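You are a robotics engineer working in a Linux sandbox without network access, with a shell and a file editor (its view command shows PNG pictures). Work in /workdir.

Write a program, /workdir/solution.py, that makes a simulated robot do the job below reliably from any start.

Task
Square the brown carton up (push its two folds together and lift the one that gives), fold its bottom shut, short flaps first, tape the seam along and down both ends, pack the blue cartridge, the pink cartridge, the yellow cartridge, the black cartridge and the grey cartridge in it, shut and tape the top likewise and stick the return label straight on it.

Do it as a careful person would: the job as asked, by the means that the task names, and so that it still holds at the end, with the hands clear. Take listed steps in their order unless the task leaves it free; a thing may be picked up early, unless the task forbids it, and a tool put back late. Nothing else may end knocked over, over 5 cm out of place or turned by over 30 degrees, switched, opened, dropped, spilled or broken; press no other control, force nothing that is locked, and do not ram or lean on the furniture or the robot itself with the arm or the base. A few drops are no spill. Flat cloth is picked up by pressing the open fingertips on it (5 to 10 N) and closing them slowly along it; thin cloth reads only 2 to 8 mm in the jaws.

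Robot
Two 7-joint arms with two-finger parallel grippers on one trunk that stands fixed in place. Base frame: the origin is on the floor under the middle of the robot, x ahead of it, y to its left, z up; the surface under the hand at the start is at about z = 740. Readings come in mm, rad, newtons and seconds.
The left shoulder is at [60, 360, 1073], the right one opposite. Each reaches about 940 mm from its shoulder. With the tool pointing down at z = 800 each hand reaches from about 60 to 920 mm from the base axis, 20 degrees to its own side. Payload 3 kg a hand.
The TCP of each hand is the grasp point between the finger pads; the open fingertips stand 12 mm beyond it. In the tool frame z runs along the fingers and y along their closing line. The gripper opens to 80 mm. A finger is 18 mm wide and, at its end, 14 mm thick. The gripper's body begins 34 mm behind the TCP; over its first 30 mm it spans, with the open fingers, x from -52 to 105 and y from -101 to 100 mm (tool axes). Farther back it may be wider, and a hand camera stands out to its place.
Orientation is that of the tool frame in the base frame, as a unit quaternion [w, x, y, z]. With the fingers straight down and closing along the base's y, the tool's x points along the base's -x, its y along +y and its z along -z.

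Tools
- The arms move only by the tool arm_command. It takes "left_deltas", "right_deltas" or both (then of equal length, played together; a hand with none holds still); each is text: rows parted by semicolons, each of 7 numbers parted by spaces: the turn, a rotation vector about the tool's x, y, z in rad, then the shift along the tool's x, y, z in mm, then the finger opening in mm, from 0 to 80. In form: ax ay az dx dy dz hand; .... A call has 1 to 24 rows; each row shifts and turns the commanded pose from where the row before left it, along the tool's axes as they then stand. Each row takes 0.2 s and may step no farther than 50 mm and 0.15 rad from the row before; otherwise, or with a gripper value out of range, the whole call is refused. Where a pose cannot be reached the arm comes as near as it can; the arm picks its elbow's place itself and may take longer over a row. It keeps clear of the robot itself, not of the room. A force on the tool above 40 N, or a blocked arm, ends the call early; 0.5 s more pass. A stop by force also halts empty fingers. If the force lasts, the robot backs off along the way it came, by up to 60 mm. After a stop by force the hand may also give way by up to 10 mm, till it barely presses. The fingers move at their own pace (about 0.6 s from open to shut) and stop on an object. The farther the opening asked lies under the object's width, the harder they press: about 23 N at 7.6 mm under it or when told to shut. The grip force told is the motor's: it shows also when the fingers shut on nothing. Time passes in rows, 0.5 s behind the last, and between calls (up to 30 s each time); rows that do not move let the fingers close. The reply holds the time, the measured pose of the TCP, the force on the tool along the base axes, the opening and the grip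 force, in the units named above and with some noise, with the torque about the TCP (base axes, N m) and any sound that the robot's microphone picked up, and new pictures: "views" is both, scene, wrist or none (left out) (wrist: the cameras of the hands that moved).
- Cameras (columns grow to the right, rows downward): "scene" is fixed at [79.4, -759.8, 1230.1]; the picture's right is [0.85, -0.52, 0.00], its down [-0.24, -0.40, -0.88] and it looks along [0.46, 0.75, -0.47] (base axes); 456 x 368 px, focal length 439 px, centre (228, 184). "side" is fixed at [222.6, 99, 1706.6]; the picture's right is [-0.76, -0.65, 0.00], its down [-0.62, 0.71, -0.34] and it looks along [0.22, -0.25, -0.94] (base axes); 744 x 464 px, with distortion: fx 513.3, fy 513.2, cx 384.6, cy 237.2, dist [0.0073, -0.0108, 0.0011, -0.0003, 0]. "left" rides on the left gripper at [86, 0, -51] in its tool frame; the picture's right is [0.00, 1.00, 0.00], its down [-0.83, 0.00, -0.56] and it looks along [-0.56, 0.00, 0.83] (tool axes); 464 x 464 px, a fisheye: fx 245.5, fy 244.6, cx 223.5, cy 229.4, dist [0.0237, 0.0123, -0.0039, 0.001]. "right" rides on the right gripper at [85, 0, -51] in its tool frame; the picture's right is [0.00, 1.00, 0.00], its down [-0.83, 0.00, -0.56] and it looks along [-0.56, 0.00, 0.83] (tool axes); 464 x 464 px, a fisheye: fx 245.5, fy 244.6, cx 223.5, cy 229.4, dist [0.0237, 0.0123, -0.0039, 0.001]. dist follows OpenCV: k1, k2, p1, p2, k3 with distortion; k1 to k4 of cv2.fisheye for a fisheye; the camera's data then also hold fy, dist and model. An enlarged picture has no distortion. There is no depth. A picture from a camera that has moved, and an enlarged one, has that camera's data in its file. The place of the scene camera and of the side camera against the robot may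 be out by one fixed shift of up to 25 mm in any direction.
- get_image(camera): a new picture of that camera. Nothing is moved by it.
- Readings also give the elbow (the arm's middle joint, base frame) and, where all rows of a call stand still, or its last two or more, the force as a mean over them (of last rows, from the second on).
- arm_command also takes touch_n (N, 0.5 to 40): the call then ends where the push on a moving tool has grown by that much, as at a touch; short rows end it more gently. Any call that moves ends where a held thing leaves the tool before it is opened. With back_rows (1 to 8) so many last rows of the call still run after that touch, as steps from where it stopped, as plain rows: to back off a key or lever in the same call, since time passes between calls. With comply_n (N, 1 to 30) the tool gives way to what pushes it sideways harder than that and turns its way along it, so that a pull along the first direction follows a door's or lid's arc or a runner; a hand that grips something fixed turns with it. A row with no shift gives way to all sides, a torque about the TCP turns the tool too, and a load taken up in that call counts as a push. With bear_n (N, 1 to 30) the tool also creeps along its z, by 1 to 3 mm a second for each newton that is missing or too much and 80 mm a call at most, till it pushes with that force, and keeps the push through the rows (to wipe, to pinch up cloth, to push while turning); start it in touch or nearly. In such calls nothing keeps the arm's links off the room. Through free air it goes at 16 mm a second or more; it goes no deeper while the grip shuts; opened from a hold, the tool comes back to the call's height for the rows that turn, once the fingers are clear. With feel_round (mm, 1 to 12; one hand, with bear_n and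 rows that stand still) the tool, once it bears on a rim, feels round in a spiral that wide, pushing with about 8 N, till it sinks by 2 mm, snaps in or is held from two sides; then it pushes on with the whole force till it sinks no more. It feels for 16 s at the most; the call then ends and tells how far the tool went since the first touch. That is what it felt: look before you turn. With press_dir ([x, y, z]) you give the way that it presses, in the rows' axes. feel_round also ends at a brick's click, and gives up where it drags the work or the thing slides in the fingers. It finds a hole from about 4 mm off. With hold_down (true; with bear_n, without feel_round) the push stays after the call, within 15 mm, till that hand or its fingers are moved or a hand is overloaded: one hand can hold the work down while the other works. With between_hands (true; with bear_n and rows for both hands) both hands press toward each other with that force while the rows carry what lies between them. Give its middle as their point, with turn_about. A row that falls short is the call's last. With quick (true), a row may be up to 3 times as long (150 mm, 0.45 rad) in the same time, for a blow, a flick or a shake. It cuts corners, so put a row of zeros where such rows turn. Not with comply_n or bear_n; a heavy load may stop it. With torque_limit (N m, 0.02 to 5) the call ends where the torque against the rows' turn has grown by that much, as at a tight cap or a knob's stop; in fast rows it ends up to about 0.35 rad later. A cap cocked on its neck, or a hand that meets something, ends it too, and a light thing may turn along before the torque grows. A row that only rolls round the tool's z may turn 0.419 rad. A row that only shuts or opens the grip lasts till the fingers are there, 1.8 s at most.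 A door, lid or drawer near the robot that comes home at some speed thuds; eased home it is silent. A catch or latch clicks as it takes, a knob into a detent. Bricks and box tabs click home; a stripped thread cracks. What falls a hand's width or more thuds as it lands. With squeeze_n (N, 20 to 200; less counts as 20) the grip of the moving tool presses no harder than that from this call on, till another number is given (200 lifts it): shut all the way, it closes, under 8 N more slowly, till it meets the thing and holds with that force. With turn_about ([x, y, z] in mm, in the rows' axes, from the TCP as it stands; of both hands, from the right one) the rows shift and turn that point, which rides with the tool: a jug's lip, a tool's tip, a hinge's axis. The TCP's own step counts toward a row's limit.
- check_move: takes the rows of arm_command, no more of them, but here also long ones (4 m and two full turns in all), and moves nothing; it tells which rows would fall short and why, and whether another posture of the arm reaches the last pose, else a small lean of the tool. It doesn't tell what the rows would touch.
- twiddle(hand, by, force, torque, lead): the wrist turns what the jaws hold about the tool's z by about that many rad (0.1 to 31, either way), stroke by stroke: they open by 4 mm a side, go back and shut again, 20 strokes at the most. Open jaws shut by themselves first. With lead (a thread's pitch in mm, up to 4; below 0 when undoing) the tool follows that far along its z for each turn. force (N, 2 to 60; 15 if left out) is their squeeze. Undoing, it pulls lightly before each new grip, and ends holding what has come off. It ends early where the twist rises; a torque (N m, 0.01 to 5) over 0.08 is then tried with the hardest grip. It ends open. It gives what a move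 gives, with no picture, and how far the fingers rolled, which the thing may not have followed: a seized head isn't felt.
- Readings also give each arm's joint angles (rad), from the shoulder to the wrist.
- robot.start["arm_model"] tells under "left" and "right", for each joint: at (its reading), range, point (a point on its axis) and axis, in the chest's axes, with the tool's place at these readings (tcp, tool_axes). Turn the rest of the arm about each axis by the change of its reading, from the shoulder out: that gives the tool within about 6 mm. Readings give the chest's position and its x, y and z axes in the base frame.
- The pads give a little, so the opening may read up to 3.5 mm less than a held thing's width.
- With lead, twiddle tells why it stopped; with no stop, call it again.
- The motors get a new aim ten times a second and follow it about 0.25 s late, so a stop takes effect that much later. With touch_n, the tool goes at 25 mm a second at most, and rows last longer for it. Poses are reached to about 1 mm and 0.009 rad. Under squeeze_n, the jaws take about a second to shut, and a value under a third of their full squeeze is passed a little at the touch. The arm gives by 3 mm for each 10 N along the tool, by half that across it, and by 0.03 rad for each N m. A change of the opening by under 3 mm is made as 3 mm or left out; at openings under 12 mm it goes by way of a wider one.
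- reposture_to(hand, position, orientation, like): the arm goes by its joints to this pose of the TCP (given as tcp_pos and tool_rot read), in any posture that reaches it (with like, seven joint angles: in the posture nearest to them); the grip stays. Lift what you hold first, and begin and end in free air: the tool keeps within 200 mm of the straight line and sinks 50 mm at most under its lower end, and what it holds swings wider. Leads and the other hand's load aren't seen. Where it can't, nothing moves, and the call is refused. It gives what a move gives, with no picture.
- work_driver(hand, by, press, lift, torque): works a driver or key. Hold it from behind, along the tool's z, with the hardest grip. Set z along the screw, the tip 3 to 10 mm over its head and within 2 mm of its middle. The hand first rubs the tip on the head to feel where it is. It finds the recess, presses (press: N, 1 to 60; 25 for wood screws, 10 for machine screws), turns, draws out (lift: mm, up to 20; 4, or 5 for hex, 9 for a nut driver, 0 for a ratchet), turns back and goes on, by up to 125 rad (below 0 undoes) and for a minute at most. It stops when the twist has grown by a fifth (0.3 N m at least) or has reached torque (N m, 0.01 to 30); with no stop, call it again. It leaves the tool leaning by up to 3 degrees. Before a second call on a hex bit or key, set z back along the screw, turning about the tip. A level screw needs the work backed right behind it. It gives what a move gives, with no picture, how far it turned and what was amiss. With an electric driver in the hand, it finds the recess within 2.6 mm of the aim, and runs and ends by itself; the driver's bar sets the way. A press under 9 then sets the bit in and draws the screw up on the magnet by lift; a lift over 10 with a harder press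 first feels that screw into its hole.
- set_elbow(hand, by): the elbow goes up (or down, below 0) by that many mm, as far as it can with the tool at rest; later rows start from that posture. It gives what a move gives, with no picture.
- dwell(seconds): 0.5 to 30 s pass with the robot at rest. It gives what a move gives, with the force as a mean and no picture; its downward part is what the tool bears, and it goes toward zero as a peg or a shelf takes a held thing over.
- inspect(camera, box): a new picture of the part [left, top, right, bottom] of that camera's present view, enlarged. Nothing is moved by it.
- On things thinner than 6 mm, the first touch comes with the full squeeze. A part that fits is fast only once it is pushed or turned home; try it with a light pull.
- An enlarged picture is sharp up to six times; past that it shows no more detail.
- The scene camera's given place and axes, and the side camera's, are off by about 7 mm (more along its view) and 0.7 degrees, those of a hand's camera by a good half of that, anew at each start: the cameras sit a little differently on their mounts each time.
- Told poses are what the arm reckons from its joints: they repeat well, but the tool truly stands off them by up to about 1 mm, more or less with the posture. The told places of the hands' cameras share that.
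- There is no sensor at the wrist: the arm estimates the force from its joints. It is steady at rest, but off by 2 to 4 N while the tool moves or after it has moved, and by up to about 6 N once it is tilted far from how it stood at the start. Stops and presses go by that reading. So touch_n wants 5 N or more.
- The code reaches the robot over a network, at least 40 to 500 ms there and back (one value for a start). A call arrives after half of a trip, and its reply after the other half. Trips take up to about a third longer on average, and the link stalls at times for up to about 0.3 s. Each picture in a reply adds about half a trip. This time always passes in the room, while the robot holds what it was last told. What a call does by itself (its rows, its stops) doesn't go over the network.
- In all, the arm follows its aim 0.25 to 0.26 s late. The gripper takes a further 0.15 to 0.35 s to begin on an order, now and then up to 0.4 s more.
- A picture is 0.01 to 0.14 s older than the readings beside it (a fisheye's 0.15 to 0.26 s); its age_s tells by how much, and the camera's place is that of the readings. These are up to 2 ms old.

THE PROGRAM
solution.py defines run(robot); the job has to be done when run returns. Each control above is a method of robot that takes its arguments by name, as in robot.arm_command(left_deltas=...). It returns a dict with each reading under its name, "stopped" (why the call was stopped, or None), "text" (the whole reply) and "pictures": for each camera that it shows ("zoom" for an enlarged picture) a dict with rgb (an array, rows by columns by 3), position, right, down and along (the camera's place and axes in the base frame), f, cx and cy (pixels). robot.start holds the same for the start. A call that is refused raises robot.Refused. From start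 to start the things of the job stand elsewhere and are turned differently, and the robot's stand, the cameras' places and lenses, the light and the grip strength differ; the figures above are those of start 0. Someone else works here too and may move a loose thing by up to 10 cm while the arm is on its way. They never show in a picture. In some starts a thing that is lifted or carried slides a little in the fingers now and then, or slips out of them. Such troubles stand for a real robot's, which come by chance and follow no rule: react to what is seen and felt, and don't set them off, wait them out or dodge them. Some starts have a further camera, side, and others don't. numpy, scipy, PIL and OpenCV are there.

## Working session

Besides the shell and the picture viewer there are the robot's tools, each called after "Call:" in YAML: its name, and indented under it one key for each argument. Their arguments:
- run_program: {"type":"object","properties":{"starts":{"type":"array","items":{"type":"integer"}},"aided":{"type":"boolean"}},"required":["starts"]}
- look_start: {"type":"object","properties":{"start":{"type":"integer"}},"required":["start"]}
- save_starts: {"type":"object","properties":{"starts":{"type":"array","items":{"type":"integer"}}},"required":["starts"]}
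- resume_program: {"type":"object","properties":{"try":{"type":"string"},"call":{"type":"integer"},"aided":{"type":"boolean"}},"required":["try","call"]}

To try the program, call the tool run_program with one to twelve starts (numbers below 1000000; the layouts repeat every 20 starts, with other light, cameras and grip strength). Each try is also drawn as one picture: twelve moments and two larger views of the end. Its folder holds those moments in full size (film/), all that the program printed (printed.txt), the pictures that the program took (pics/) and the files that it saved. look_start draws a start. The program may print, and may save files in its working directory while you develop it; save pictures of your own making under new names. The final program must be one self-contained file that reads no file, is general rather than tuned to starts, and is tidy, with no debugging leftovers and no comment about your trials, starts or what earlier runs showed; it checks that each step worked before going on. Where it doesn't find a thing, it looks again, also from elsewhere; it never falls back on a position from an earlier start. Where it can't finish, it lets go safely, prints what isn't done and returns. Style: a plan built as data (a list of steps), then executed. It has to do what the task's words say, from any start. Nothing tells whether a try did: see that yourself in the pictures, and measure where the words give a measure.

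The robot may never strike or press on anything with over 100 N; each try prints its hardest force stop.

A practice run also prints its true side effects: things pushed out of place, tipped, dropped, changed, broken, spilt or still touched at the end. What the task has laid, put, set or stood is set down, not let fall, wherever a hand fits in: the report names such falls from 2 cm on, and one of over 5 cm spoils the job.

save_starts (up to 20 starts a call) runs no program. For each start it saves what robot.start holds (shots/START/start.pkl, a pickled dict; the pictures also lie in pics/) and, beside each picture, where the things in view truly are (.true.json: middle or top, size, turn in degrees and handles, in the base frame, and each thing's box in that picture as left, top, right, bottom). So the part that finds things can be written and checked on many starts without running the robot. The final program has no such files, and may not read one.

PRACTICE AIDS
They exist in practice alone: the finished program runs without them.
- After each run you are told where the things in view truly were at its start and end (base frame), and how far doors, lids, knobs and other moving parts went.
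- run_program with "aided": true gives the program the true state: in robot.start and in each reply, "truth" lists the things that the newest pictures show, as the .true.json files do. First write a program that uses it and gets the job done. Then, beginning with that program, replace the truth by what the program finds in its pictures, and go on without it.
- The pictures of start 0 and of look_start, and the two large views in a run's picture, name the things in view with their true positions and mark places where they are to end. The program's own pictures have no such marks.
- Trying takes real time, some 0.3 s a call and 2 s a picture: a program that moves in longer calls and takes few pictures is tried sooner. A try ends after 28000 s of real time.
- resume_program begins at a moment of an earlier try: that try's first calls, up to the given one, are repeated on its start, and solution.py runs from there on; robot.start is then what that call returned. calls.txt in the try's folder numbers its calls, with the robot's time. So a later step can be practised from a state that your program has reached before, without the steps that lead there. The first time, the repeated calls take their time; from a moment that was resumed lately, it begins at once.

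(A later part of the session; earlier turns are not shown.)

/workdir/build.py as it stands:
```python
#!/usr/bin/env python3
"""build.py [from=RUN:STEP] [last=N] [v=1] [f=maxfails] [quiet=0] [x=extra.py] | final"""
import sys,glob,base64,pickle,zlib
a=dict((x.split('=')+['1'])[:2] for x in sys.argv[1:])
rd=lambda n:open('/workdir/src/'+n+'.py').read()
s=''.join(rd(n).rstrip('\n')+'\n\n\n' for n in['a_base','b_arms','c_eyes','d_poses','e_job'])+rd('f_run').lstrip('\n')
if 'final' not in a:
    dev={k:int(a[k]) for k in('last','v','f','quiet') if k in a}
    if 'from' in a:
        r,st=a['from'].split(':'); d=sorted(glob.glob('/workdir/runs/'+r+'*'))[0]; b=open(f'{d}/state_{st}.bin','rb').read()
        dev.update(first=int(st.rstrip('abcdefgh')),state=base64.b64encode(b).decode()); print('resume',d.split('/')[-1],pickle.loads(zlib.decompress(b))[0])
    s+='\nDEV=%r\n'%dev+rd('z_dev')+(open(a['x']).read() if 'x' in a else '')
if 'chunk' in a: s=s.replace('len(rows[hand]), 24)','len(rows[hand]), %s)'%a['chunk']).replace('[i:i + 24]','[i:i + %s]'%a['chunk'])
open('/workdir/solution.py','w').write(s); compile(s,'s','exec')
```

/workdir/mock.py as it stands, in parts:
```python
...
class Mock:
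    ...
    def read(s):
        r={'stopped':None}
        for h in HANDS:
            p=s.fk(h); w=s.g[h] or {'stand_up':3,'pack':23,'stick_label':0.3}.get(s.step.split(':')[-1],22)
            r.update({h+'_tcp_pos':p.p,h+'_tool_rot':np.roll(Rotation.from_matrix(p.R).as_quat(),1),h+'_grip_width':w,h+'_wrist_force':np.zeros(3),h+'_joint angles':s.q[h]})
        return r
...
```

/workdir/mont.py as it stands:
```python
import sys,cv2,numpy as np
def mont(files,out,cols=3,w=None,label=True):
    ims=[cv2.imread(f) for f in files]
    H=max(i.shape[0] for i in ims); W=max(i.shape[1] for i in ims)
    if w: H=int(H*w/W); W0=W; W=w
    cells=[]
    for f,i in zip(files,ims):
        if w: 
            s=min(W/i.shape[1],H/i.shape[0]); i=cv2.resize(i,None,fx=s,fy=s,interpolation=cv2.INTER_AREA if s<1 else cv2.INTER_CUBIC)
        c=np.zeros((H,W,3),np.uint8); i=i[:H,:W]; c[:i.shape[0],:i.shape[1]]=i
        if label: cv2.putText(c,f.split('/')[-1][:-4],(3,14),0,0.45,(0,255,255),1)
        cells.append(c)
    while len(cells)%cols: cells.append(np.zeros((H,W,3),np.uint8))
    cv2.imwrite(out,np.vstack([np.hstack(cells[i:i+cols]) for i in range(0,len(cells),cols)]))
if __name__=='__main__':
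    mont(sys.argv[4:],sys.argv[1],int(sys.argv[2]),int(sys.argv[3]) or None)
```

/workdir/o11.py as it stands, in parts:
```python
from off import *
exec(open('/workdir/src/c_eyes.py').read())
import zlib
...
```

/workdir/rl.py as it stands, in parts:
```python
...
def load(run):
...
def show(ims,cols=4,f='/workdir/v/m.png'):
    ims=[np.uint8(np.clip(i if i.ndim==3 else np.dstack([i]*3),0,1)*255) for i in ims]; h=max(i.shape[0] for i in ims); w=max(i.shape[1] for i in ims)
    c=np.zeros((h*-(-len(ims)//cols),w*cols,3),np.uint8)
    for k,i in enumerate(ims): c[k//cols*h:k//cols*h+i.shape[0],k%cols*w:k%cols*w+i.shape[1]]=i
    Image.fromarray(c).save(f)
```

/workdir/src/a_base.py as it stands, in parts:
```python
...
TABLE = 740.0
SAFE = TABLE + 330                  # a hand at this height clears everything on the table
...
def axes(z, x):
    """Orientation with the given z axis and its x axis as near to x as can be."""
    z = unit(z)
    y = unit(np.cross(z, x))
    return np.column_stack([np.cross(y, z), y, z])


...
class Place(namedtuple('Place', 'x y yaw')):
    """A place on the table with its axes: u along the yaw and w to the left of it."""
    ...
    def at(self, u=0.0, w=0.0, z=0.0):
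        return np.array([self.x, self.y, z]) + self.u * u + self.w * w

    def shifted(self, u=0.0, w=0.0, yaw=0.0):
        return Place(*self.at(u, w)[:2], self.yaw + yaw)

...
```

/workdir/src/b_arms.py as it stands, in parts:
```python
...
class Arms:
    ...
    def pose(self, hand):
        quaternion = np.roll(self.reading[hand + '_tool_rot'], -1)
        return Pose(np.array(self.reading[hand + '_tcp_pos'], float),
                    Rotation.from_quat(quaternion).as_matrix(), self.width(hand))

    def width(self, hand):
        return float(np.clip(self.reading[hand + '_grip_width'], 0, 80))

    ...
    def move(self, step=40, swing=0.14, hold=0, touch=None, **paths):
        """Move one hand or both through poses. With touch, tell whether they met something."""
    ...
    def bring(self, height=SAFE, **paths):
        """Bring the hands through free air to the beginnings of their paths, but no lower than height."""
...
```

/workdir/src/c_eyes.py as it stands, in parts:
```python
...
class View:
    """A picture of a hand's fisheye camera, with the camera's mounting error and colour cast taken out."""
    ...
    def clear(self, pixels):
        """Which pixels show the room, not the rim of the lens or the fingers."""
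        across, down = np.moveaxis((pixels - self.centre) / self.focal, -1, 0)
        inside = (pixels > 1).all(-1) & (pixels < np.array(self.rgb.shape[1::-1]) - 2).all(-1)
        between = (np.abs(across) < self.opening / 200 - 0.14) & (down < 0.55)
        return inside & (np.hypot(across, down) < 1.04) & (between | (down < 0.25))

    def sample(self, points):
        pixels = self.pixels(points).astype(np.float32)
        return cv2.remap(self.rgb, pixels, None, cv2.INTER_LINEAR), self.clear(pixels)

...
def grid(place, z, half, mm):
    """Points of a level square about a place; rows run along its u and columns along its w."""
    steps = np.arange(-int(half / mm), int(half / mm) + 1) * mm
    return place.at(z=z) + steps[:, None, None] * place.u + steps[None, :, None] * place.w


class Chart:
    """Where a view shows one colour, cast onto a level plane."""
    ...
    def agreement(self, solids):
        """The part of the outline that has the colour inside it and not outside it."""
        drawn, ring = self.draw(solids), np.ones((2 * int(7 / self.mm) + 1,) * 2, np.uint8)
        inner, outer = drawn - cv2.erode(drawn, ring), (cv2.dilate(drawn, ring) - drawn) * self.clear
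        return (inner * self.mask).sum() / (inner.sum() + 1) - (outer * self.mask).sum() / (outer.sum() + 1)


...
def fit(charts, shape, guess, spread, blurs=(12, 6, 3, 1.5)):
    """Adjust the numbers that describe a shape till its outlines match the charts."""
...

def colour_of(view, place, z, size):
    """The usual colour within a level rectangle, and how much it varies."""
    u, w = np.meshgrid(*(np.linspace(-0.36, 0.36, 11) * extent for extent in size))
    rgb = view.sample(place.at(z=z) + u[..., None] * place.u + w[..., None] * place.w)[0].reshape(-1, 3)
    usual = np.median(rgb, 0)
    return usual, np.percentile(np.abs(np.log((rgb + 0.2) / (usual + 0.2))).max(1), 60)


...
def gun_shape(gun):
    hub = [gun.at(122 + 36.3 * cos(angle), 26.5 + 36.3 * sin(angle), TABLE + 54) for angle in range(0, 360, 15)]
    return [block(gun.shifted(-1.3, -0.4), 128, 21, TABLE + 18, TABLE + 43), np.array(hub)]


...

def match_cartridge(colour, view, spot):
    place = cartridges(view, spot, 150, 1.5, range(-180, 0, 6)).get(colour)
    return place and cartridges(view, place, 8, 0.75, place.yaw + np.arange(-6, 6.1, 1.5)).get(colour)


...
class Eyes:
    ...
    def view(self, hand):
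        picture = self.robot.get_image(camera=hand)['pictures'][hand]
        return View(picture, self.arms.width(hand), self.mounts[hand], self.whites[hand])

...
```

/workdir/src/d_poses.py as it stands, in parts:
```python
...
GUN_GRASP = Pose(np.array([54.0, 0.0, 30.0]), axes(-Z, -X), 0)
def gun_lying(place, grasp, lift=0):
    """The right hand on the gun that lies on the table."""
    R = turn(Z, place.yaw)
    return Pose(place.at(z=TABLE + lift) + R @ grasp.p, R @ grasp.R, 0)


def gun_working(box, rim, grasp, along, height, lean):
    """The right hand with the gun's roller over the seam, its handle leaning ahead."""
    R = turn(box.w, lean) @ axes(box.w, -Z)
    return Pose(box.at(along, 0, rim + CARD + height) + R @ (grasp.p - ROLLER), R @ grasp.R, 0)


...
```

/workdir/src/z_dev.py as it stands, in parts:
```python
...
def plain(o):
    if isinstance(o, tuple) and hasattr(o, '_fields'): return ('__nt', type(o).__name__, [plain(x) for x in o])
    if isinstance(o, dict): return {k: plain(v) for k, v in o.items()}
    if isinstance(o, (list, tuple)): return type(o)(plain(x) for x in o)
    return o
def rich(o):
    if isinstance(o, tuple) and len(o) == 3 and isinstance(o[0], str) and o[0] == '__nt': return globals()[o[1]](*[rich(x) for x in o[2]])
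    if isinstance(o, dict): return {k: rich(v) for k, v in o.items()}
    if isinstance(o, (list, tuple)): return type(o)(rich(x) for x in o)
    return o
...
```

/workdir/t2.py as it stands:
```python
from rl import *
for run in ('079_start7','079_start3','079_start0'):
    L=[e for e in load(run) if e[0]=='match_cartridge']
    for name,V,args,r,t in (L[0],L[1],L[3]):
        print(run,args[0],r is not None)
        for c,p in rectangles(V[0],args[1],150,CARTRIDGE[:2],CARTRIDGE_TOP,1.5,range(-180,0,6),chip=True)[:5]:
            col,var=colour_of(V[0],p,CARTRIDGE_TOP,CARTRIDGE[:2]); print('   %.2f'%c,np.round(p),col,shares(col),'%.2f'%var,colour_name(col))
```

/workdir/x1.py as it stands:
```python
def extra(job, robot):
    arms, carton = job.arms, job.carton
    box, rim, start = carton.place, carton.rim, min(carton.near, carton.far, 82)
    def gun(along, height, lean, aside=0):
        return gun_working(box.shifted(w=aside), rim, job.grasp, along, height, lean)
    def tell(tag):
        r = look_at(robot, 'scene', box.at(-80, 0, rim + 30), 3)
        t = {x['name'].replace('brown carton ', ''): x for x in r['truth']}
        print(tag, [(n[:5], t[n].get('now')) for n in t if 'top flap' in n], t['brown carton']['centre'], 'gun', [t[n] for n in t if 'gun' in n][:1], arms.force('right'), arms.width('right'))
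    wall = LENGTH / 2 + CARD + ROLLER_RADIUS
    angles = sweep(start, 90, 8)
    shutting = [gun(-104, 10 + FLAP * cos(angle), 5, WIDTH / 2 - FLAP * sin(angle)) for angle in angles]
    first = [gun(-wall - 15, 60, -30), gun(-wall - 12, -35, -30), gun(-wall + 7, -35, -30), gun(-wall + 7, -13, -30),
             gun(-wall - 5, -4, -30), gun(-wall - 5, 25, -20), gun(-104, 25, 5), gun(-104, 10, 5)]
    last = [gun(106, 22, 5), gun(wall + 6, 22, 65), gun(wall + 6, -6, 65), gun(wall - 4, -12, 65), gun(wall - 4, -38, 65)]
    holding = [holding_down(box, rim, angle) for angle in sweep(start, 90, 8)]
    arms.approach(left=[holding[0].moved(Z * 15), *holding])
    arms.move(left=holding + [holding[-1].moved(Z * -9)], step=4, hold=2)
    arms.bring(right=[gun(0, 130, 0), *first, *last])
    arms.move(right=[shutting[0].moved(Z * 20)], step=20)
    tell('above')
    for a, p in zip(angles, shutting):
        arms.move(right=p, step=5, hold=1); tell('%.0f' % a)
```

```bash
cd /workdir; grep -v '^ *$' runs/080_start0/printed.txt | sed "s/'name': 'green tape gun', //; s/'size[^]]*\], //; s/, 'handles.*}\]//" | cut -c1-230; ls runs/080_start0/pics | tail -12
```

```text
   397 l [ 400 -279  859] F[-1  2 15] g70.0 
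   398 r [ 462 -303 1146] F[ 1  3 -6] g22.1 
   399 r [ 554 -272 1112] F[ 1  5 -6] g22.1 
above [('back ', 90.3), ('right', 90.0), ('left ', 90.0), ('front', 34.1)] [489.0, -379.0, 792.0] gun [{'centre': [566.0, -257.0, 1082.0], 'yaw': 88.0, 'tilt': 96, 'foot_top_z': [922.0, 1243.0] [ 0.7  5.4 -5.8] 22.1
   402 r [ 554 -273 1092] F[ 0  3 -6] g22.1 
32 [('back ', 90.3), ('right', 90.0), ('left ', 90.0), ('front', 37.9)] [489.0, -379.0, 792.0] gun [{'centre': [566.0, -257.0, 1062.0], 'yaw': 88.0, 'tilt': 96, 'foot_top_z': [901.0, 1222.0] [ 0.3  3.2 -6.2] 22.1
   404 r [ 548 -267 1086] F[ 1  5 -6] g22.1 
39 [('back ', 90.3), ('right', 90.0), ('left ', 90.0), ('front', 44.1)] [489.0, -379.0, 792.0] gun [{'centre': [561.0, -251.0, 1057.0], 'yaw': 89.0, 'tilt': 96, 'foot_top_z': [896.0, 1217.0] [ 0.7  4.8 -5.5] 22.1
   406 r [ 544 -261 1080] F[-1  3 -5] g22.1 
46 [('back ', 90.3), ('right', 90.0), ('left ', 90.0), ('front', 50.9)] [489.0, -379.0, 792.0] gun [{'centre': [556.0, -245.0, 1050.0], 'yaw': 90.0, 'tilt': 96, 'foot_top_z': [890.0, 1210.0] [-0.6  2.7 -5.2] 22.1
   408 r [ 540 -257 1073] F[ 0  3 -6] g22.1 
54 [('back ', 90.3), ('right', 90.0), ('left ', 90.0), ('front', 57.4)] [489.0, -379.0, 792.0] gun [{'centre': [553.0, -241.0, 1043.0], 'yaw': 89.0, 'tilt': 96, 'foot_top_z': [883.0, 1204.0] [ 0.1  2.8 -5.9] 22.1
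   410 r [ 537 -252 1065] F[ 0  4 -4] g22.1 
61 [('back ', 90.3), ('right', 90.0), ('left ', 90.0), ('front', 64.3)] [489.0, -379.0, 792.0] gun [{'centre': [549.0, -237.0, 1035.0], 'yaw': 89.0, 'tilt': 96, 'foot_top_z': [875.0, 1196.0] [ 0.4  4.1 -4.1] 22.1
   412 r [ 534 -250 1056] F[ 1  3 -5] g22.1 
68 [('back ', 90.3), ('right', 90.0), ('left ', 90.0), ('front', 71.7)] [489.0, -379.0, 792.0] gun [{'centre': [547.0, -234.0, 1026.0], 'yaw': 88.0, 'tilt': 96, 'foot_top_z': [866.0, 1187.0] [ 0.9  3.1 -4.7] 22.1
   414 r [ 532 -247 1047] F[ 0  4 -4] g22.1 
75 [('back ', 90.3), ('right', 90.0), ('left ', 90.0), ('front', 78.8)] [489.0, -379.0, 792.0] gun [{'centre': [545.0, -232.0, 1017.0], 'yaw': 88.0, 'tilt': 96, 'foot_top_z': [857.0, 1178.0] [ 0.4  4.  -3.9] 22.1
   416 r [ 531 -245 1038] F[ 0  3 -4] g22.1 
83 [('back ', 90.3), ('right', 90.0), ('left ', 90.0), ('front', 85.6)] [489.0, -379.0, 792.0] gun [{'centre': [544.0, -230.0, 1008.0], 'yaw': 88.0, 'tilt': 96, 'foot_top_z': [848.0, 1168.0] [-0.1  3.3 -3.9] 22.1
   418 r [ 530 -245 1032] F[1 3 7] g22.1 
90 [('back ', 90.3), ('right', 90.0), ('left ', 90.2), ('front', 90.0)] [489.0, -379.0, 792.0] gun [{'centre': [543.0, -229.0, 1002.0], 'yaw': 88.0, 'tilt': 96, 'foot_top_z': [842.0, 1162.0] [1.  3.4 6.8] 22.1
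END t914 
461_zoom.json
461_zoom.png
463_zoom.json
463_zoom.png
465_zoom.json
465_zoom.png
467_zoom.json
467_zoom.png
469_zoom.json
469_zoom.png
471_zoom.json
471_zoom.png
```

```bash
cd /workdir; python3 - <<'E'
s=open('x1.py').read()
s=s[:s.index("    tell('above')")]+'''    arms.move(right=shutting, step=5, hold=2); tell('shut')
    for u in (-90, -60, -20, 30, 106):
        arms.move(right=gun(u, 10, 5), step=8); tell('%d' % u)
'''
s=s.replace("[t[n] for n in t if 'gun' in n][:1]","[(t[n]['centre'], t[n]['yaw'], t[n]['tilt']) for n in t if 'gun' in n][:1]")
open('x1.py','w').write(s)
E
./build.py from=079_start0:21 last=20 x=x1.py v=0
```

```text
resume 079_start0 393
```

Call:
resume_program:
  try: "079_start0"
  call: 393
  aided: true

```text
start 0: the program ran to its end; ended at 915 s after 19 calls; force stops 0; side effects: return carton back top is still touched; return gun is still touched; pink cartridge was let fall 2 cm into its place; picture: runs/081_start0/film.png
truly, at the start (base frame, mm): brown carton middle [444.0, -182.0, 742.0], turned -102.0 degrees; blue cartridge middle [345.0, 84.0, 764.0], turned -92.0 degrees; brown carton inside top [400.0, -173.0, 818.0], turned -102.0 degrees; pink cartridge middle [400.0, 80.0, 764.0], turned -97.0 degrees; yellow cartridge middle [456.0, 77.0, 764.0], turned -93.0 degrees; black cartridge middle [512.0, 73.0, 764.0], turned -91.0 degrees; grey cartridge middle [568.0, 69.0, 764.0], turned -96.0 degrees; return label middle [496.0, 255.0, 815.0], turned -115.0 degrees; label feeder middle [526.0, 241.0, 777.0], turned -115.0 degrees; brown carton left top flap middle [534.0, -165.0, 748.0], turned to 0.0 degrees (shut 90.0, open 0.0); brown carton front top flap middle [531.0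, -200.0, 742.0], turned to 0.0 degrees (shut 90.0, open 0.0); brown carton left wall middle [451.0, -148.0, 748.0], turned to 2.0 degrees (shut 90.0, open 0.0); brown carton back top flap middle [501.0, -347.0, 751.0], turned to 0.0 degrees (shut 90.0, open 0.0); brown carton back wall middle [414.0, -329.0, 751.0], turned to 178.0 degrees (shut 90.0, open 0.0); brown carton right top flap middle [490.0, -381.0, 744.0], turned to -0.0 degrees (shut 90.0, open 0.0); brown carton left bottom flap middle [368.0, -131.0, 748.0], turned to 0.0 degrees (shut 90.0, open 0.0)
truly, at the end (base frame, mm): brown carton middle [489.0, -380.0, 792.0], turned -140.0 degrees; blue cartridge middle [475.0, -359.0, 765.0], turned -141.0 degrees; pink cartridge middle [459.0, -340.0, 765.0], turned -141.0 degrees; return label middle [496.0, 255.0, 815.0], turned -115.0 degrees; brown carton back top flap middle [410.0, -295.0, 843.0], turned to 90.3 degrees (shut 90.0, open 0.0); green tape gun middle [384.0, -366.0, 1001.0], turned 49.0 degrees; brown carton back wall middle [385.0, -266.0, 792.0], turned to 92.4 degrees (shut 90.0, open 0.0); brown carton right top flap middle [379.0, -369.0, 839.0], turned to 90.2 degrees (shut 90.0, open 0.0); brown carton left top flap middle [495.0, -277.0, 839.0], turned to 90.1 degrees (shut 90.0, open 0.0); brown carton front top flap middle [464.0, -350.0, 843.0], turned to 90.3 degrees (shut 90.0, open 0.0); brown carton back bottom flap middle [410.0, -295.0, 742.0], turned to 90.0 degrees (shut 90.0, open 0.0); brown carton right wall middle [351.0, -394.0, 792.0], turned to 87.6 degrees (shut 90.0, open 0.0); brown carton left wall middle [523.0, -251.0, 792.0], turned to 87.6 degrees (shut 90.0, open 0.0); brown carton right bottom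 flap middle [379.0, -369.0, 745.0], turned to 89.7 degrees (shut 90.0, open 0.0); cartridge tray middle [456.0, 77.0, 747.0], turned -94.0 degrees
truly, parts that move: brown carton left top flap turns from 90 (shut) to 0 (open) degrees: 0 at the start, 0 to 90.1 on the way, 90.1 at the end; brown carton front top flap turns from 90 (shut) to 0 (open) degrees: 0 at the start, 0 to 90.3 on the way, 90.3 at the end; brown carton left wall turns from 90 (shut) to 0 (open) degrees: 2 at the start, 2 to 87.6 on the way, 87.6 at the end; brown carton back top flap turns from 90 (shut) to 0 (open) degrees: 0 at the start, 0 to 90.3 on the way, 90.3 at the end; brown carton back wall turns from 90 (shut) to 0 (open) degrees: 178 at the start, 92.4 to 178 on the way, 92.4 at the end; brown carton right top flap turns from 90 (shut) to 0 (open) degrees: -0 at the start, -0 to 90.2 on the way, 90.2 at the end; brown carton left bottom flap turns from 90 (shut) to 0 (open) degrees: 0 at the start, 0 to 89.7 on the way, 89.7 at the end; brown carton right wall turns from 90 (shut) to 0 (open) degrees: 87.6 at the start, 87.6 to 87.6 on the way, 87.6 at the end
[1.6 5.1 6.5] 21.9
-20 [('back ', 90.3), ('right', 90.2), ('left ', 90.1), ('front', 90.3)] [489.0, -380.0, 792.0] gun [([481.0, -284.0, 1002.0], 47.0, 91)] [2.6 4.1 5.9] 21.9
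30 [('back ', 90.3), ('right', 90.2), ('left ', 90.1), ('front', 90.3)] [489.0, -380.0, 792.0] gun [([443.0, -317.0, 1002.0], 46.0, 91)] [2.  5.3 7.9] 21.9
106 [('back ', 90.3), ('right', 90.2), ('left ', 90.1), ('front', 90.3)] [489.0, -380.0, 792.0] gun [([384.0, -366.0, 1001.0], 49.0, 91)] [1.  4.  8.2] 21.9
                                                                                                                                                                                                                                                                                                                                                                                                                                                                                                                                                                                                                                                                                                                                                                                                                                                                                                                                                                                                                                                                                                                                                                                                                                                                                                                                                                                                                                                                                                                                                                                                                                                                                                                                                                                                                                                                                                                                                                                                                                                                                
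END t914
```

```bash
cd /workdir; grep -v '^ *$' runs/081_start0/printed.txt | cut -c1-230; python3 mont.py v/m.png 3 456 $(ls runs/081_start0/pics/*zoom.png | tail -6)
```

```text
shut [('back ', 90.3), ('right', 90.1), ('left ', 90.0), ('front', 90.3)] [489.0, -380.0, 792.0] gun [([545.0, -231.0, 1001.0], 47.0, 91)] [0.7 4.2 6.7] 21.9
-90 [('back ', 90.3), ('right', 90.1), ('left ', 90.0), ('front', 90.3)] [489.0, -380.0, 792.0] gun [([535.0, -240.0, 1002.0], 48.0, 91)] [1.6 5.5 9.2] 22.1
-60 [('back ', 90.3), ('right', 90.2), ('left ', 90.1), ('front', 90.3)] [489.0, -380.0, 792.0] gun [([512.0, -259.0, 1002.0], 47.0, 91)] [1.6 5.1 6.5] 21.9
-20 [('back ', 90.3), ('right', 90.2), ('left ', 90.1), ('front', 90.3)] [489.0, -380.0, 792.0] gun [([481.0, -284.0, 1002.0], 47.0, 91)] [2.6 4.1 5.9] 21.9
30 [('back ', 90.3), ('right', 90.2), ('left ', 90.1), ('front', 90.3)] [489.0, -380.0, 792.0] gun [([443.0, -317.0, 1002.0], 46.0, 91)] [2.  5.3 7.9] 21.9
106 [('back ', 90.3), ('right', 90.2), ('left ', 90.1), ('front', 90.3)] [489.0, -380.0, 792.0] gun [([384.0, -366.0, 1001.0], 49.0, 91)] [1.  4.  8.2] 21.9
END t914 
```

```bash
cd /workdir; python3 - <<'E'
from PIL import Image
import glob
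a=Image.open('runs/079_start0/film/10_908s.png'); print(a.size)
b=Image.open(sorted(glob.glob('runs/081_start0/film/*.png'))[-1])
W,H=a.size; box=(int(W*.35),int(H*.1),int(W*.9),H)
c=Image.new('RGB',(1500,1000))
for i,x in enumerate((a,b)): x=x.crop(box); c.paste(x.resize((x.width*3,x.height*3),Image.LANCZOS),(750*i,0))
c.save('v/m.png')
E
```

```text
(640, 400)
```

View /workdir/v/m.png

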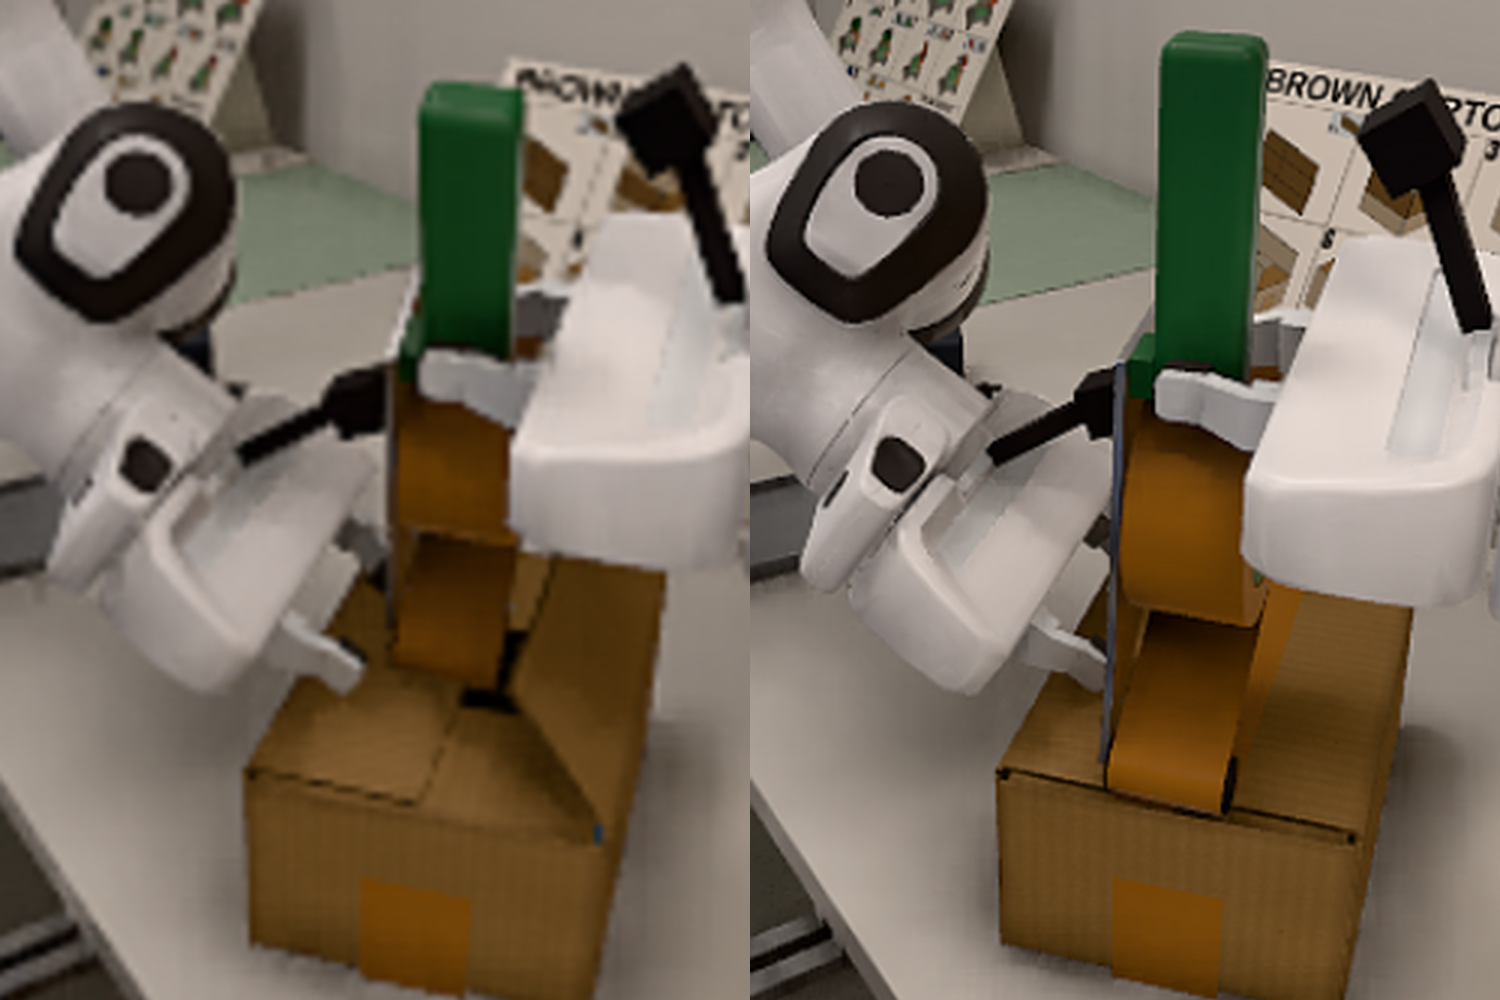

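```bash
cd /workdir
cat > x1.py <<'E'
def extra(job, robot):
    arms, carton = job.arms, job.carton
    box, rim = carton.place, carton.rim
    def gun(along, height, lean, aside=0):
        return gun_working(box.shifted(w=aside), rim, job.grasp, along, height, lean)
    D = []
    def tell(tag):
        v = job.eyes.view('right'); P = arms.pose('right')
        r = robot.get_image(camera='side') if 0 else robot.get_image(camera='scene')
        t = robot.th['green tape gun']
        print(tag, robot.n - t['n'], (np.array(t['centre']) - P.p) @ P.R, (np.array(t['handles'][0]) - P.p) @ P.R, t['tilt'], arms.width('right'))
        D.append((v.picture, plain(P), t))
    tell('level'); home = arms.aim['right']
    for k in range(4):
        arms.bring(right=[gun(0, 130, 0), gun(0, 60, 0)]); tell('hang')
        arms.bring(right=[home]); tell('level')
    pickle.dump((D, job.eyes.mounts, job.eyes.whites), open('gun.pkl', 'wb'))
E
./build.py from=079_start0:21 last=20 x=x1.py v=0
```

```text
resume 079_start0 393
```

Call:
resume_program:
  try: "079_start0"
  call: 393
  aided: true

```text
start 0: the program ran to its end; ended at 911 s after 26 calls; force stops 0; side effects: return gun is still touched; pink cartridge was let fall 2 cm into its place; picture: runs/082_start0/film.png
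truly, at the start (base frame, mm): brown carton middle [444.0, -182.0, 742.0], turned -102.0 degrees; blue cartridge middle [345.0, 84.0, 764.0], turned -92.0 degrees; brown carton inside top [400.0, -173.0, 818.0], turned -102.0 degrees; pink cartridge middle [400.0, 80.0, 764.0], turned -97.0 degrees; yellow cartridge middle [456.0, 77.0, 764.0], turned -93.0 degrees; black cartridge middle [512.0, 73.0, 764.0], turned -91.0 degrees; grey cartridge middle [568.0, 69.0, 764.0], turned -96.0 degrees; return label middle [496.0, 255.0, 815.0], turned -115.0 degrees; label feeder middle [526.0, 241.0, 777.0], turned -115.0 degrees; brown carton left top flap middle [534.0, -165.0, 748.0], turned to 0.0 degrees (shut 90.0, open 0.0); brown carton front top flap middle [531.0, -200.0, 742.0], turned to 0.0 degrees (shut 90.0, open 0.0); brown carton left wall middle [451.0, -148.0, 748.0], turned to 2.0 degrees (shut 90.0, open 0.0); brown carton back top flap middle [501.0, -347.0, 751.0], turned to 0.0 degrees (shut 90.0, open 0.0); brown carton back wall middle [414.0, -329.0, 751.0], turned to 178.0 degrees (shut 90.0, open 0.0); brown carton right top flap middle [490.0, -381.0, 744.0], turned to -0.0 degrees (shut 90.0, open 0.0); brown carton left bottom flap middle [368.0, -131.0, 748.0], turned to 0.0 degrees (shut 90.0, open 0.0)
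truly, at the end (base frame, mm): brown carton middle [488.0, -378.0, 792.0], turned -140.0 degrees; blue cartridge middle [474.0, -357.0, 765.0], turned -141.0 degrees; brown carton inside top [439.0, -319.0, 748.0], turned -140.0 degrees; pink cartridge middle [458.0, -339.0, 765.0], turned -141.0 degrees; yellow cartridge middle [400.0, -273.0, 765.0], turned -139.0 degrees; black cartridge middle [421.0, -290.0, 766.0], turned -138.0 degrees; grey cartridge middle [440.0, -317.0, 765.0], turned -140.0 degrees; return label middle [496.0, 255.0, 815.0], turned -115.0 degrees; green tape gun middle [510.0, -519.0, 1067.0], turned -11.0 degrees; brown carton front top flap middle [474.0, -362.0, 875.0], turned to 34.1 degrees (shut 90.0, open 0.0); brown carton right top flap middle [379.0, -367.0, 839.0], turned to 90.0 degrees (shut 90.0, open 0.0); brown carton back top flap middle [399.0, -281.0, 874.0], turned to 34.8 degrees (shut 90.0, open 0.0); brown carton right wall middle [350.0, -393.0, 792.0], turned to 87.6 degrees (shut 90.0, open 0.0); brown carton left top flap middle [494.0, -275.0, 840.0], turned to 88.4 degrees (shut 90.0, open 0.0); label feeder middle [526.0, 241.0, 777.0], turned -115.0 degrees; brown carton right bottom flap middle [379.0, -367.0, 745.0], turned to 89.7 degrees (shut 90.0, open 0.0)
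truly, parts that move: brown carton left top flap turns from 90 (shut) to 0 (open) degrees: 0 at the start, 0 to 88.4 on the way, 88.4 at the end; brown carton front top flap turns from 90 (shut) to 0 (open) degrees: 0 at the start, 0 to 34.1 on the way, 34.1 at the end; brown carton left wall turns from 90 (shut) to 0 (open) degrees: 2 at the start, 2 to 87.6 on the way, 87.6 at the end; brown carton back top flap turns from 90 (shut) to 0 (open) degrees: 0 at the start, 0 to 34.8 on the way, 34.8 at the end; brown carton back wall turns from 90 (shut) to 0 (open) degrees: 178 at the start, 92.4 to 178 on the way, 92.4 at the end; brown carton right top flap turns from 90 (shut) to 0 (open) degrees: -0 at the start, -0 to 90 on the way, 90 at the end; brown carton left bottom flap turns from 90 (shut) to 0 (open) degrees: 0 at the start, 0 to 0 on the way, 0 at the end; brown carton right wall turns from 90 (shut) to 0 (open) degrees: 87.6 at the start, 87.6 to 87.6 on the way, 87.6 at the end
level 0 [-32.4  17.2   1.2] [61.  -0.4  0.4] 1 22.1
hang 0 [-31.6  16.9   0. ] [61.5 -0.3 -1. ] 91 22.1
level 0 [-32.2  16.7   1.4] [61.4 -0.1 -0. ] 1 22.1
hang 0 [-31.8  16.9   1.2] [62.2  0.2 -0.9] 91 22.1
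level 0 [-32.7  17.1   1.7] [61.8  0.5  0.5] 2 22.1
hang 0 [-31.6  17.1   1.8] [61.4 -0.3 -0.8] 92 22.1
level 0 [-31.8  17.2   2.4] [61.6 -0.2 -0.8] 2 22.1
hang 0 [-31.9  17.    2.5] [61.1 -0.3 -1.6] 92 22.1
level 0 [-32.   16.8   2.4] [61.4 -0.8 -1.8] 3 22.1
                                                                                                                                                                                                                                                                                                                                                                                                                                                                                                                                                                                                                                                                                                                                                                                                                                                                                                                                                                                                                                                                                                                                                                                                                                                                                                                                                                                                                                                                                                                                                                                                                                                                                                                                                                                                                                                                                                                                                                                                                                                                                
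END t910
```

```bash
cd /workdir; grep -v '^ *$' runs/082_start0/printed.txt | cut -c1-230; python3 mont.py v/m.png 3 464 $(ls runs/082_start0/pics/*right.png | tail -9 | head -6)
```

```text
level 0 [-32.4  17.2   1.2] [61.  -0.4  0.4] 1 22.1
hang 0 [-31.6  16.9   0. ] [61.5 -0.3 -1. ] 91 22.1
level 0 [-32.2  16.7   1.4] [61.4 -0.1 -0. ] 1 22.1
hang 0 [-31.8  16.9   1.2] [62.2  0.2 -0.9] 91 22.1
level 0 [-32.7  17.1   1.7] [61.8  0.5  0.5] 2 22.1
hang 0 [-31.6  17.1   1.8] [61.4 -0.3 -0.8] 92 22.1
level 0 [-31.8  17.2   2.4] [61.6 -0.2 -0.8] 2 22.1
hang 0 [-31.9  17.    2.5] [61.1 -0.3 -1.6] 92 22.1
level 0 [-32.   16.8   2.4] [61.4 -0.8 -1.8] 3 22.1
END t910 
```

View /workdir/v/m.png

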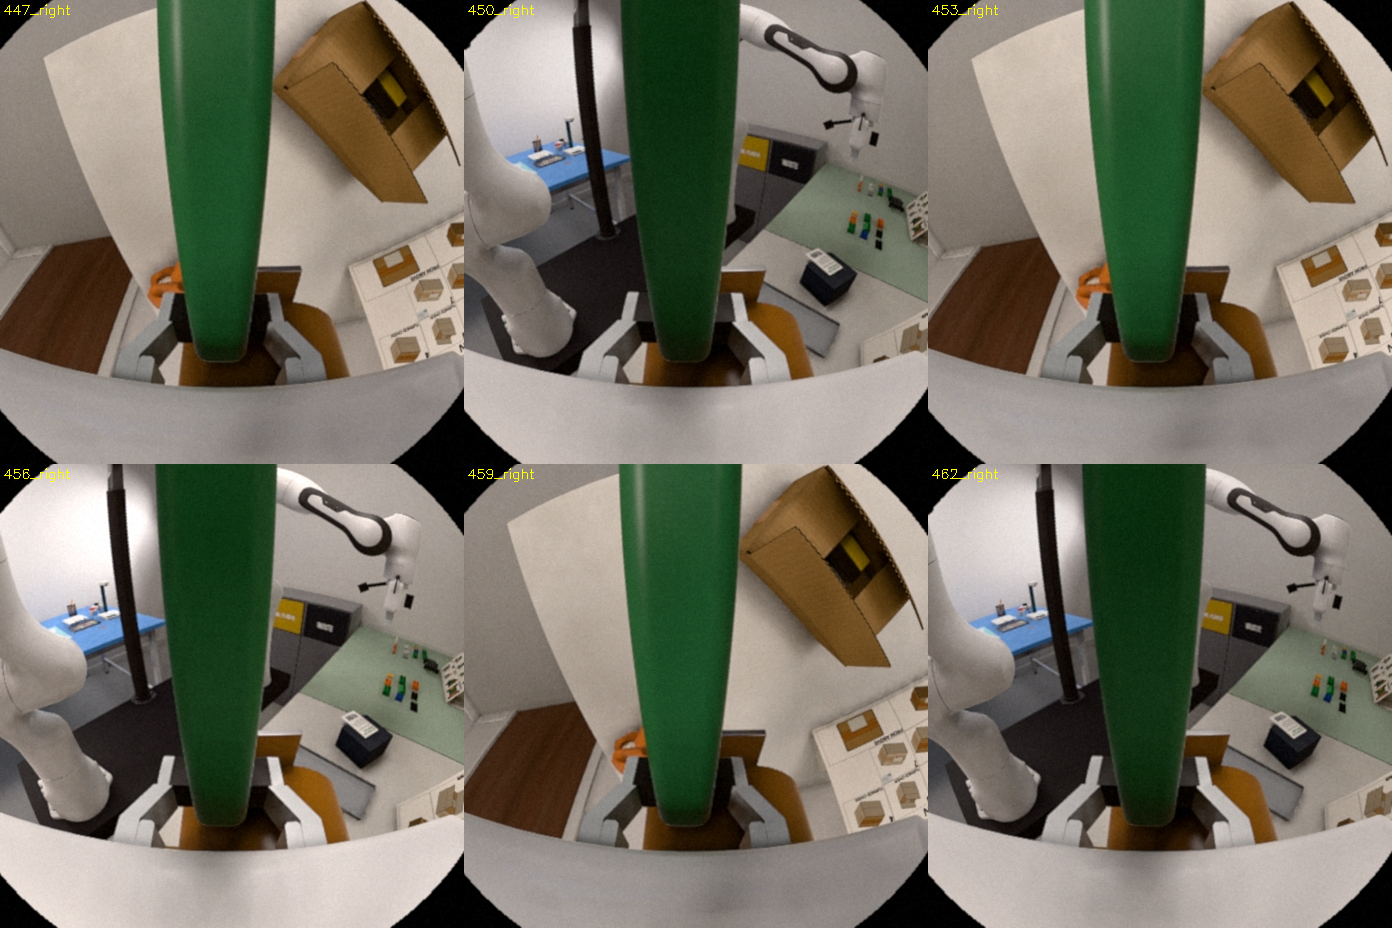

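```bash
cd /workdir; python3 - <<'E'
import re
s=open('src/c_eyes.py').read()
s=s.replace("(down < 0.55)","(down < 0.6)")
s=s.replace('''def colour_of(view, place, z, size):
    """The usual colour within a level rectangle, and how much it varies."""
    u, w = np.meshgrid(*(np.linspace(-0.36, 0.36, 11) * extent for extent in size))
    rgb = view.sample(place.at(z=z) + u[..., None] * place.u + w[..., None] * place.w)[0].reshape(-1, 3)
    usual = np.median(rgb, 0)
    return usual, np.percentile(np.abs(np.log((rgb + 0.2) / (usual + 0.2))).max(1), 60)
''','''def colour_of(view, place, z, size):
    """The usual colour within a level rectangle, and how much it varies apart from an even sheen."""
    u, w = np.meshgrid(*(np.linspace(-0.36, 0.36, 11) * extent for extent in size))
    rgb = view.sample(place.at(z=z) + u[..., None] * place.u + w[..., None] * place.w)[0]
    light = np.log(rgb + 0.2)
    return np.median(rgb, (0, 1)), np.percentile(np.abs(light - np.median(light, 0)).max(-1), 70)
''')
s=s.replace('''def match_cartridge(''','''def match_handle(view, hand):
    """How the gun sits in the hand that took the view: shifts and turns from the usual grasp, in the gun's axes."""
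    usual = gun_lying(Place(0, 0, 0), GUN_GRASP)
    R = usual.R @ hand.R.T
    view.p, view.R, view.opening = usual.p + R @ (view.p - hand.p), R @ view.R, 120
    chart = Chart(view, green, Place(20, 0, 0), TABLE + 43, 60, 0.4)
    corners = gun_shape(Place(0, 0, 0))[0] - usual.p

    def shape(seat):
        return [usual.p + seat[:3] + Rotation.from_rotvec(np.radians([0, *seat[3:]])).apply(corners)]

    seat = fit([chart], shape, np.zeros(5), [20] * 5, (4, 2, 1))
    return seat if chart.agreement(shape(seat)) > 0.6 else None


def match_cartridge(''')
open('src/c_eyes.py','w').write(s)
E
cat > t3.py <<'E'
from rl import *
import time
D,M,W=pickle.load(open('runs/082_start0/gun.pkl','rb'))
for p,P,t in D:
    P=rich(P); t0=time.time(); s=match_handle(View(p,22,M['right'],W['right']),P)
    c=(np.array(t['centre'])-P.p)@P.R; h=(np.array(t['handles'][0])-P.p)@P.R
    print(s,'true droop %.1f'%np.degrees((c[2]-h[2])/93), t['tilt'],'%.1fs'%(time.time()-t0))
E
python3 t3.py; sed -i 's/var,colour_name/var,colour_name/' t2.py; python3 t2.py | awk '{print $1,$2,$3,$4,$5,$(NF-1),$NF}' | head -60
```

```text
[15.3  -0.07 -7.35  3.56 -0.59] true droop 0.5 1 0.2s
[19.85  0.8  -8.41  5.4  -0.16] true droop 0.7 91 0.1s
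[16.07 -0.09 -7.91  4.49 -0.58] true droop 0.9 1 0.1s
[21.5   0.6  -9.8   5.99 -0.19] true droop 1.3 91 0.1s
[14.66 -0.05 -7.91  4.18 -0.72] true droop 0.8 2 0.1s
[ 21.41   0.52 -10.07   6.61  -0.18] true droop 1.6 92 0.1s
[16.3  -0.02 -8.12  4.92 -0.48] true droop 2.0 2 0.1s
[ 22.35   0.26 -10.42   7.12  -0.31] true droop 2.5 92 0.1s
[16.69 -0.19 -8.07  5.43 -0.55] true droop 2.6 3 0.1s
079_start7 blue False   blue False
1.15 [567. 12. -90.] [1.25 0.06 yellow
0.81 [458. 20. -90.] [0.34 0.05 blue
0.73 [513. 17. -96.] [1.06 0.02 pink
0.67 [541. 52. -6.] [0.6 0.20 None
0.57 [595. -25. -6.] [0.4 0.33 yellow
079_start7 blue False   blue False
0.98 [567. 10. -90.] [1.19 0.07 yellow
0.54 [513. 15. -96.] [1.08 0.03 pink
0.50 [594. -25. -6.] [0.52 0.26 yellow
0.37 [ 540. -20. -174.] 0.19 grey
0.36 [544. 2. -78.] [0.42 0.18 black
079_start7 blue True   blue True
1.27 [570. 12. -90.] [1.2 0.07 yellow
1.24 [625. 8. -90.] [0.15 0.04 black
0.86 [457. 20. -90.] [0.29 0.03 blue
0.74 [513. 15. -96.] [1.16 0.01 pink
0.59 [684. 5. -96.] [0.72 0.01 grey
079_start3 blue False   blue False
1.29 [677. 45. -90.] [1.13 0.04 yellow
1.22 [706. 40. -90.] [0.37 0.15 black
0.94 [564. 50. -90.] [0.35 0.05 blue
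0.70 [620. 47. -96.] [0.99 0.03 pink
0.61 [ 646. 82. -180.] 0.16 pink
079_start3 blue False   blue False
0.89 [674. 42. -90.] [1.28 0.08 yellow
0.53 [620. 46. -96.] [1.19 0.03 pink
0.43 [652. 34. -78.] [0.48 0.24 black
0.42 [ 701. 10. -174.] 0.17 yellow
0.40 [ 646. 8. -180.] 0.40 None
079_start3 blue True   blue True
1.47 [676. 45. -90.] [1.06 0.07 yellow
1.10 [732. 42. -90.] [0.18 0.05 black
1.04 [564. 50. -90.] [0.32 0.04 blue
0.74 [621. 47. -96.] [1.05 0.02 pink
0.56 [790. 41. -96.] [0.67 0.02 grey
079_start0 blue True   blue True
1.37 [454. 79. -90.] [1.02 0.07 yellow
1.30 [344. 86. -90.] [0.07 0.06 blue
0.96 [400. 82. -96.] [0.84 0.04 pink
0.83 [487. 73. -90.] [0.3 0.21 black
0.61 [433. 117. -6.] [0.54 0.16 None
079_start0 pink True   pink True
1.60 [455. 79. -90.] [0.93 0.07 yellow
1.31 [509. 75. -90.] [0.13 0.07 black
1.05 [401. 82. -96.] [0.81 0.05 pink
0.83 [482. 113. -6.] [0.31 0.12 yellow
0.58 [485. 42. -6.] [0.27 0.27 yellow
079_start0 black True   black True
1.04 [567. 72. -96.] [0.58 0.02 grey
0.74 [514. 80. -90.] [0.16 0.05 black
0.48 [547. 36. -12.] [0.25 0.32 black
0.26 [ 484. 35. -168.] 0.33 black
0.21 [539. 60. -36.] [0.27 0.15 black
```

```bash
cd /workdir; cat > t4.py <<'E'
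from rl import *
ims=[]
for run in ('079_start3','079_start5','079_start7'):
    for name,V,args,r,t in load(run):
        if name=='tape_gaps':
            box=args[0]; print(args)
            for v in V: ims.append(v.rgb[80:380,80:380])
            for v in V:
                ims.append(v.sample(grid(box,args[1]+2,150,1))[0])
show(ims,4)
E
python3 t4.py
```

```text
[Place(x=np.float64(580.2432706525302), y=np.float64(-257.06039241917216), yaw=np.float64(-104.46943770383811)), 917.0]
[Place(x=np.float64(434.43490059280896), y=np.float64(-366.7027461536901), yaw=np.float64(-114.06690118608738)), 917.0]
[Place(x=np.float64(481.7236490669909), y=np.float64(-291.46796800890195), yaw=np.float64(-107.9305513059745)), 917.0]
```

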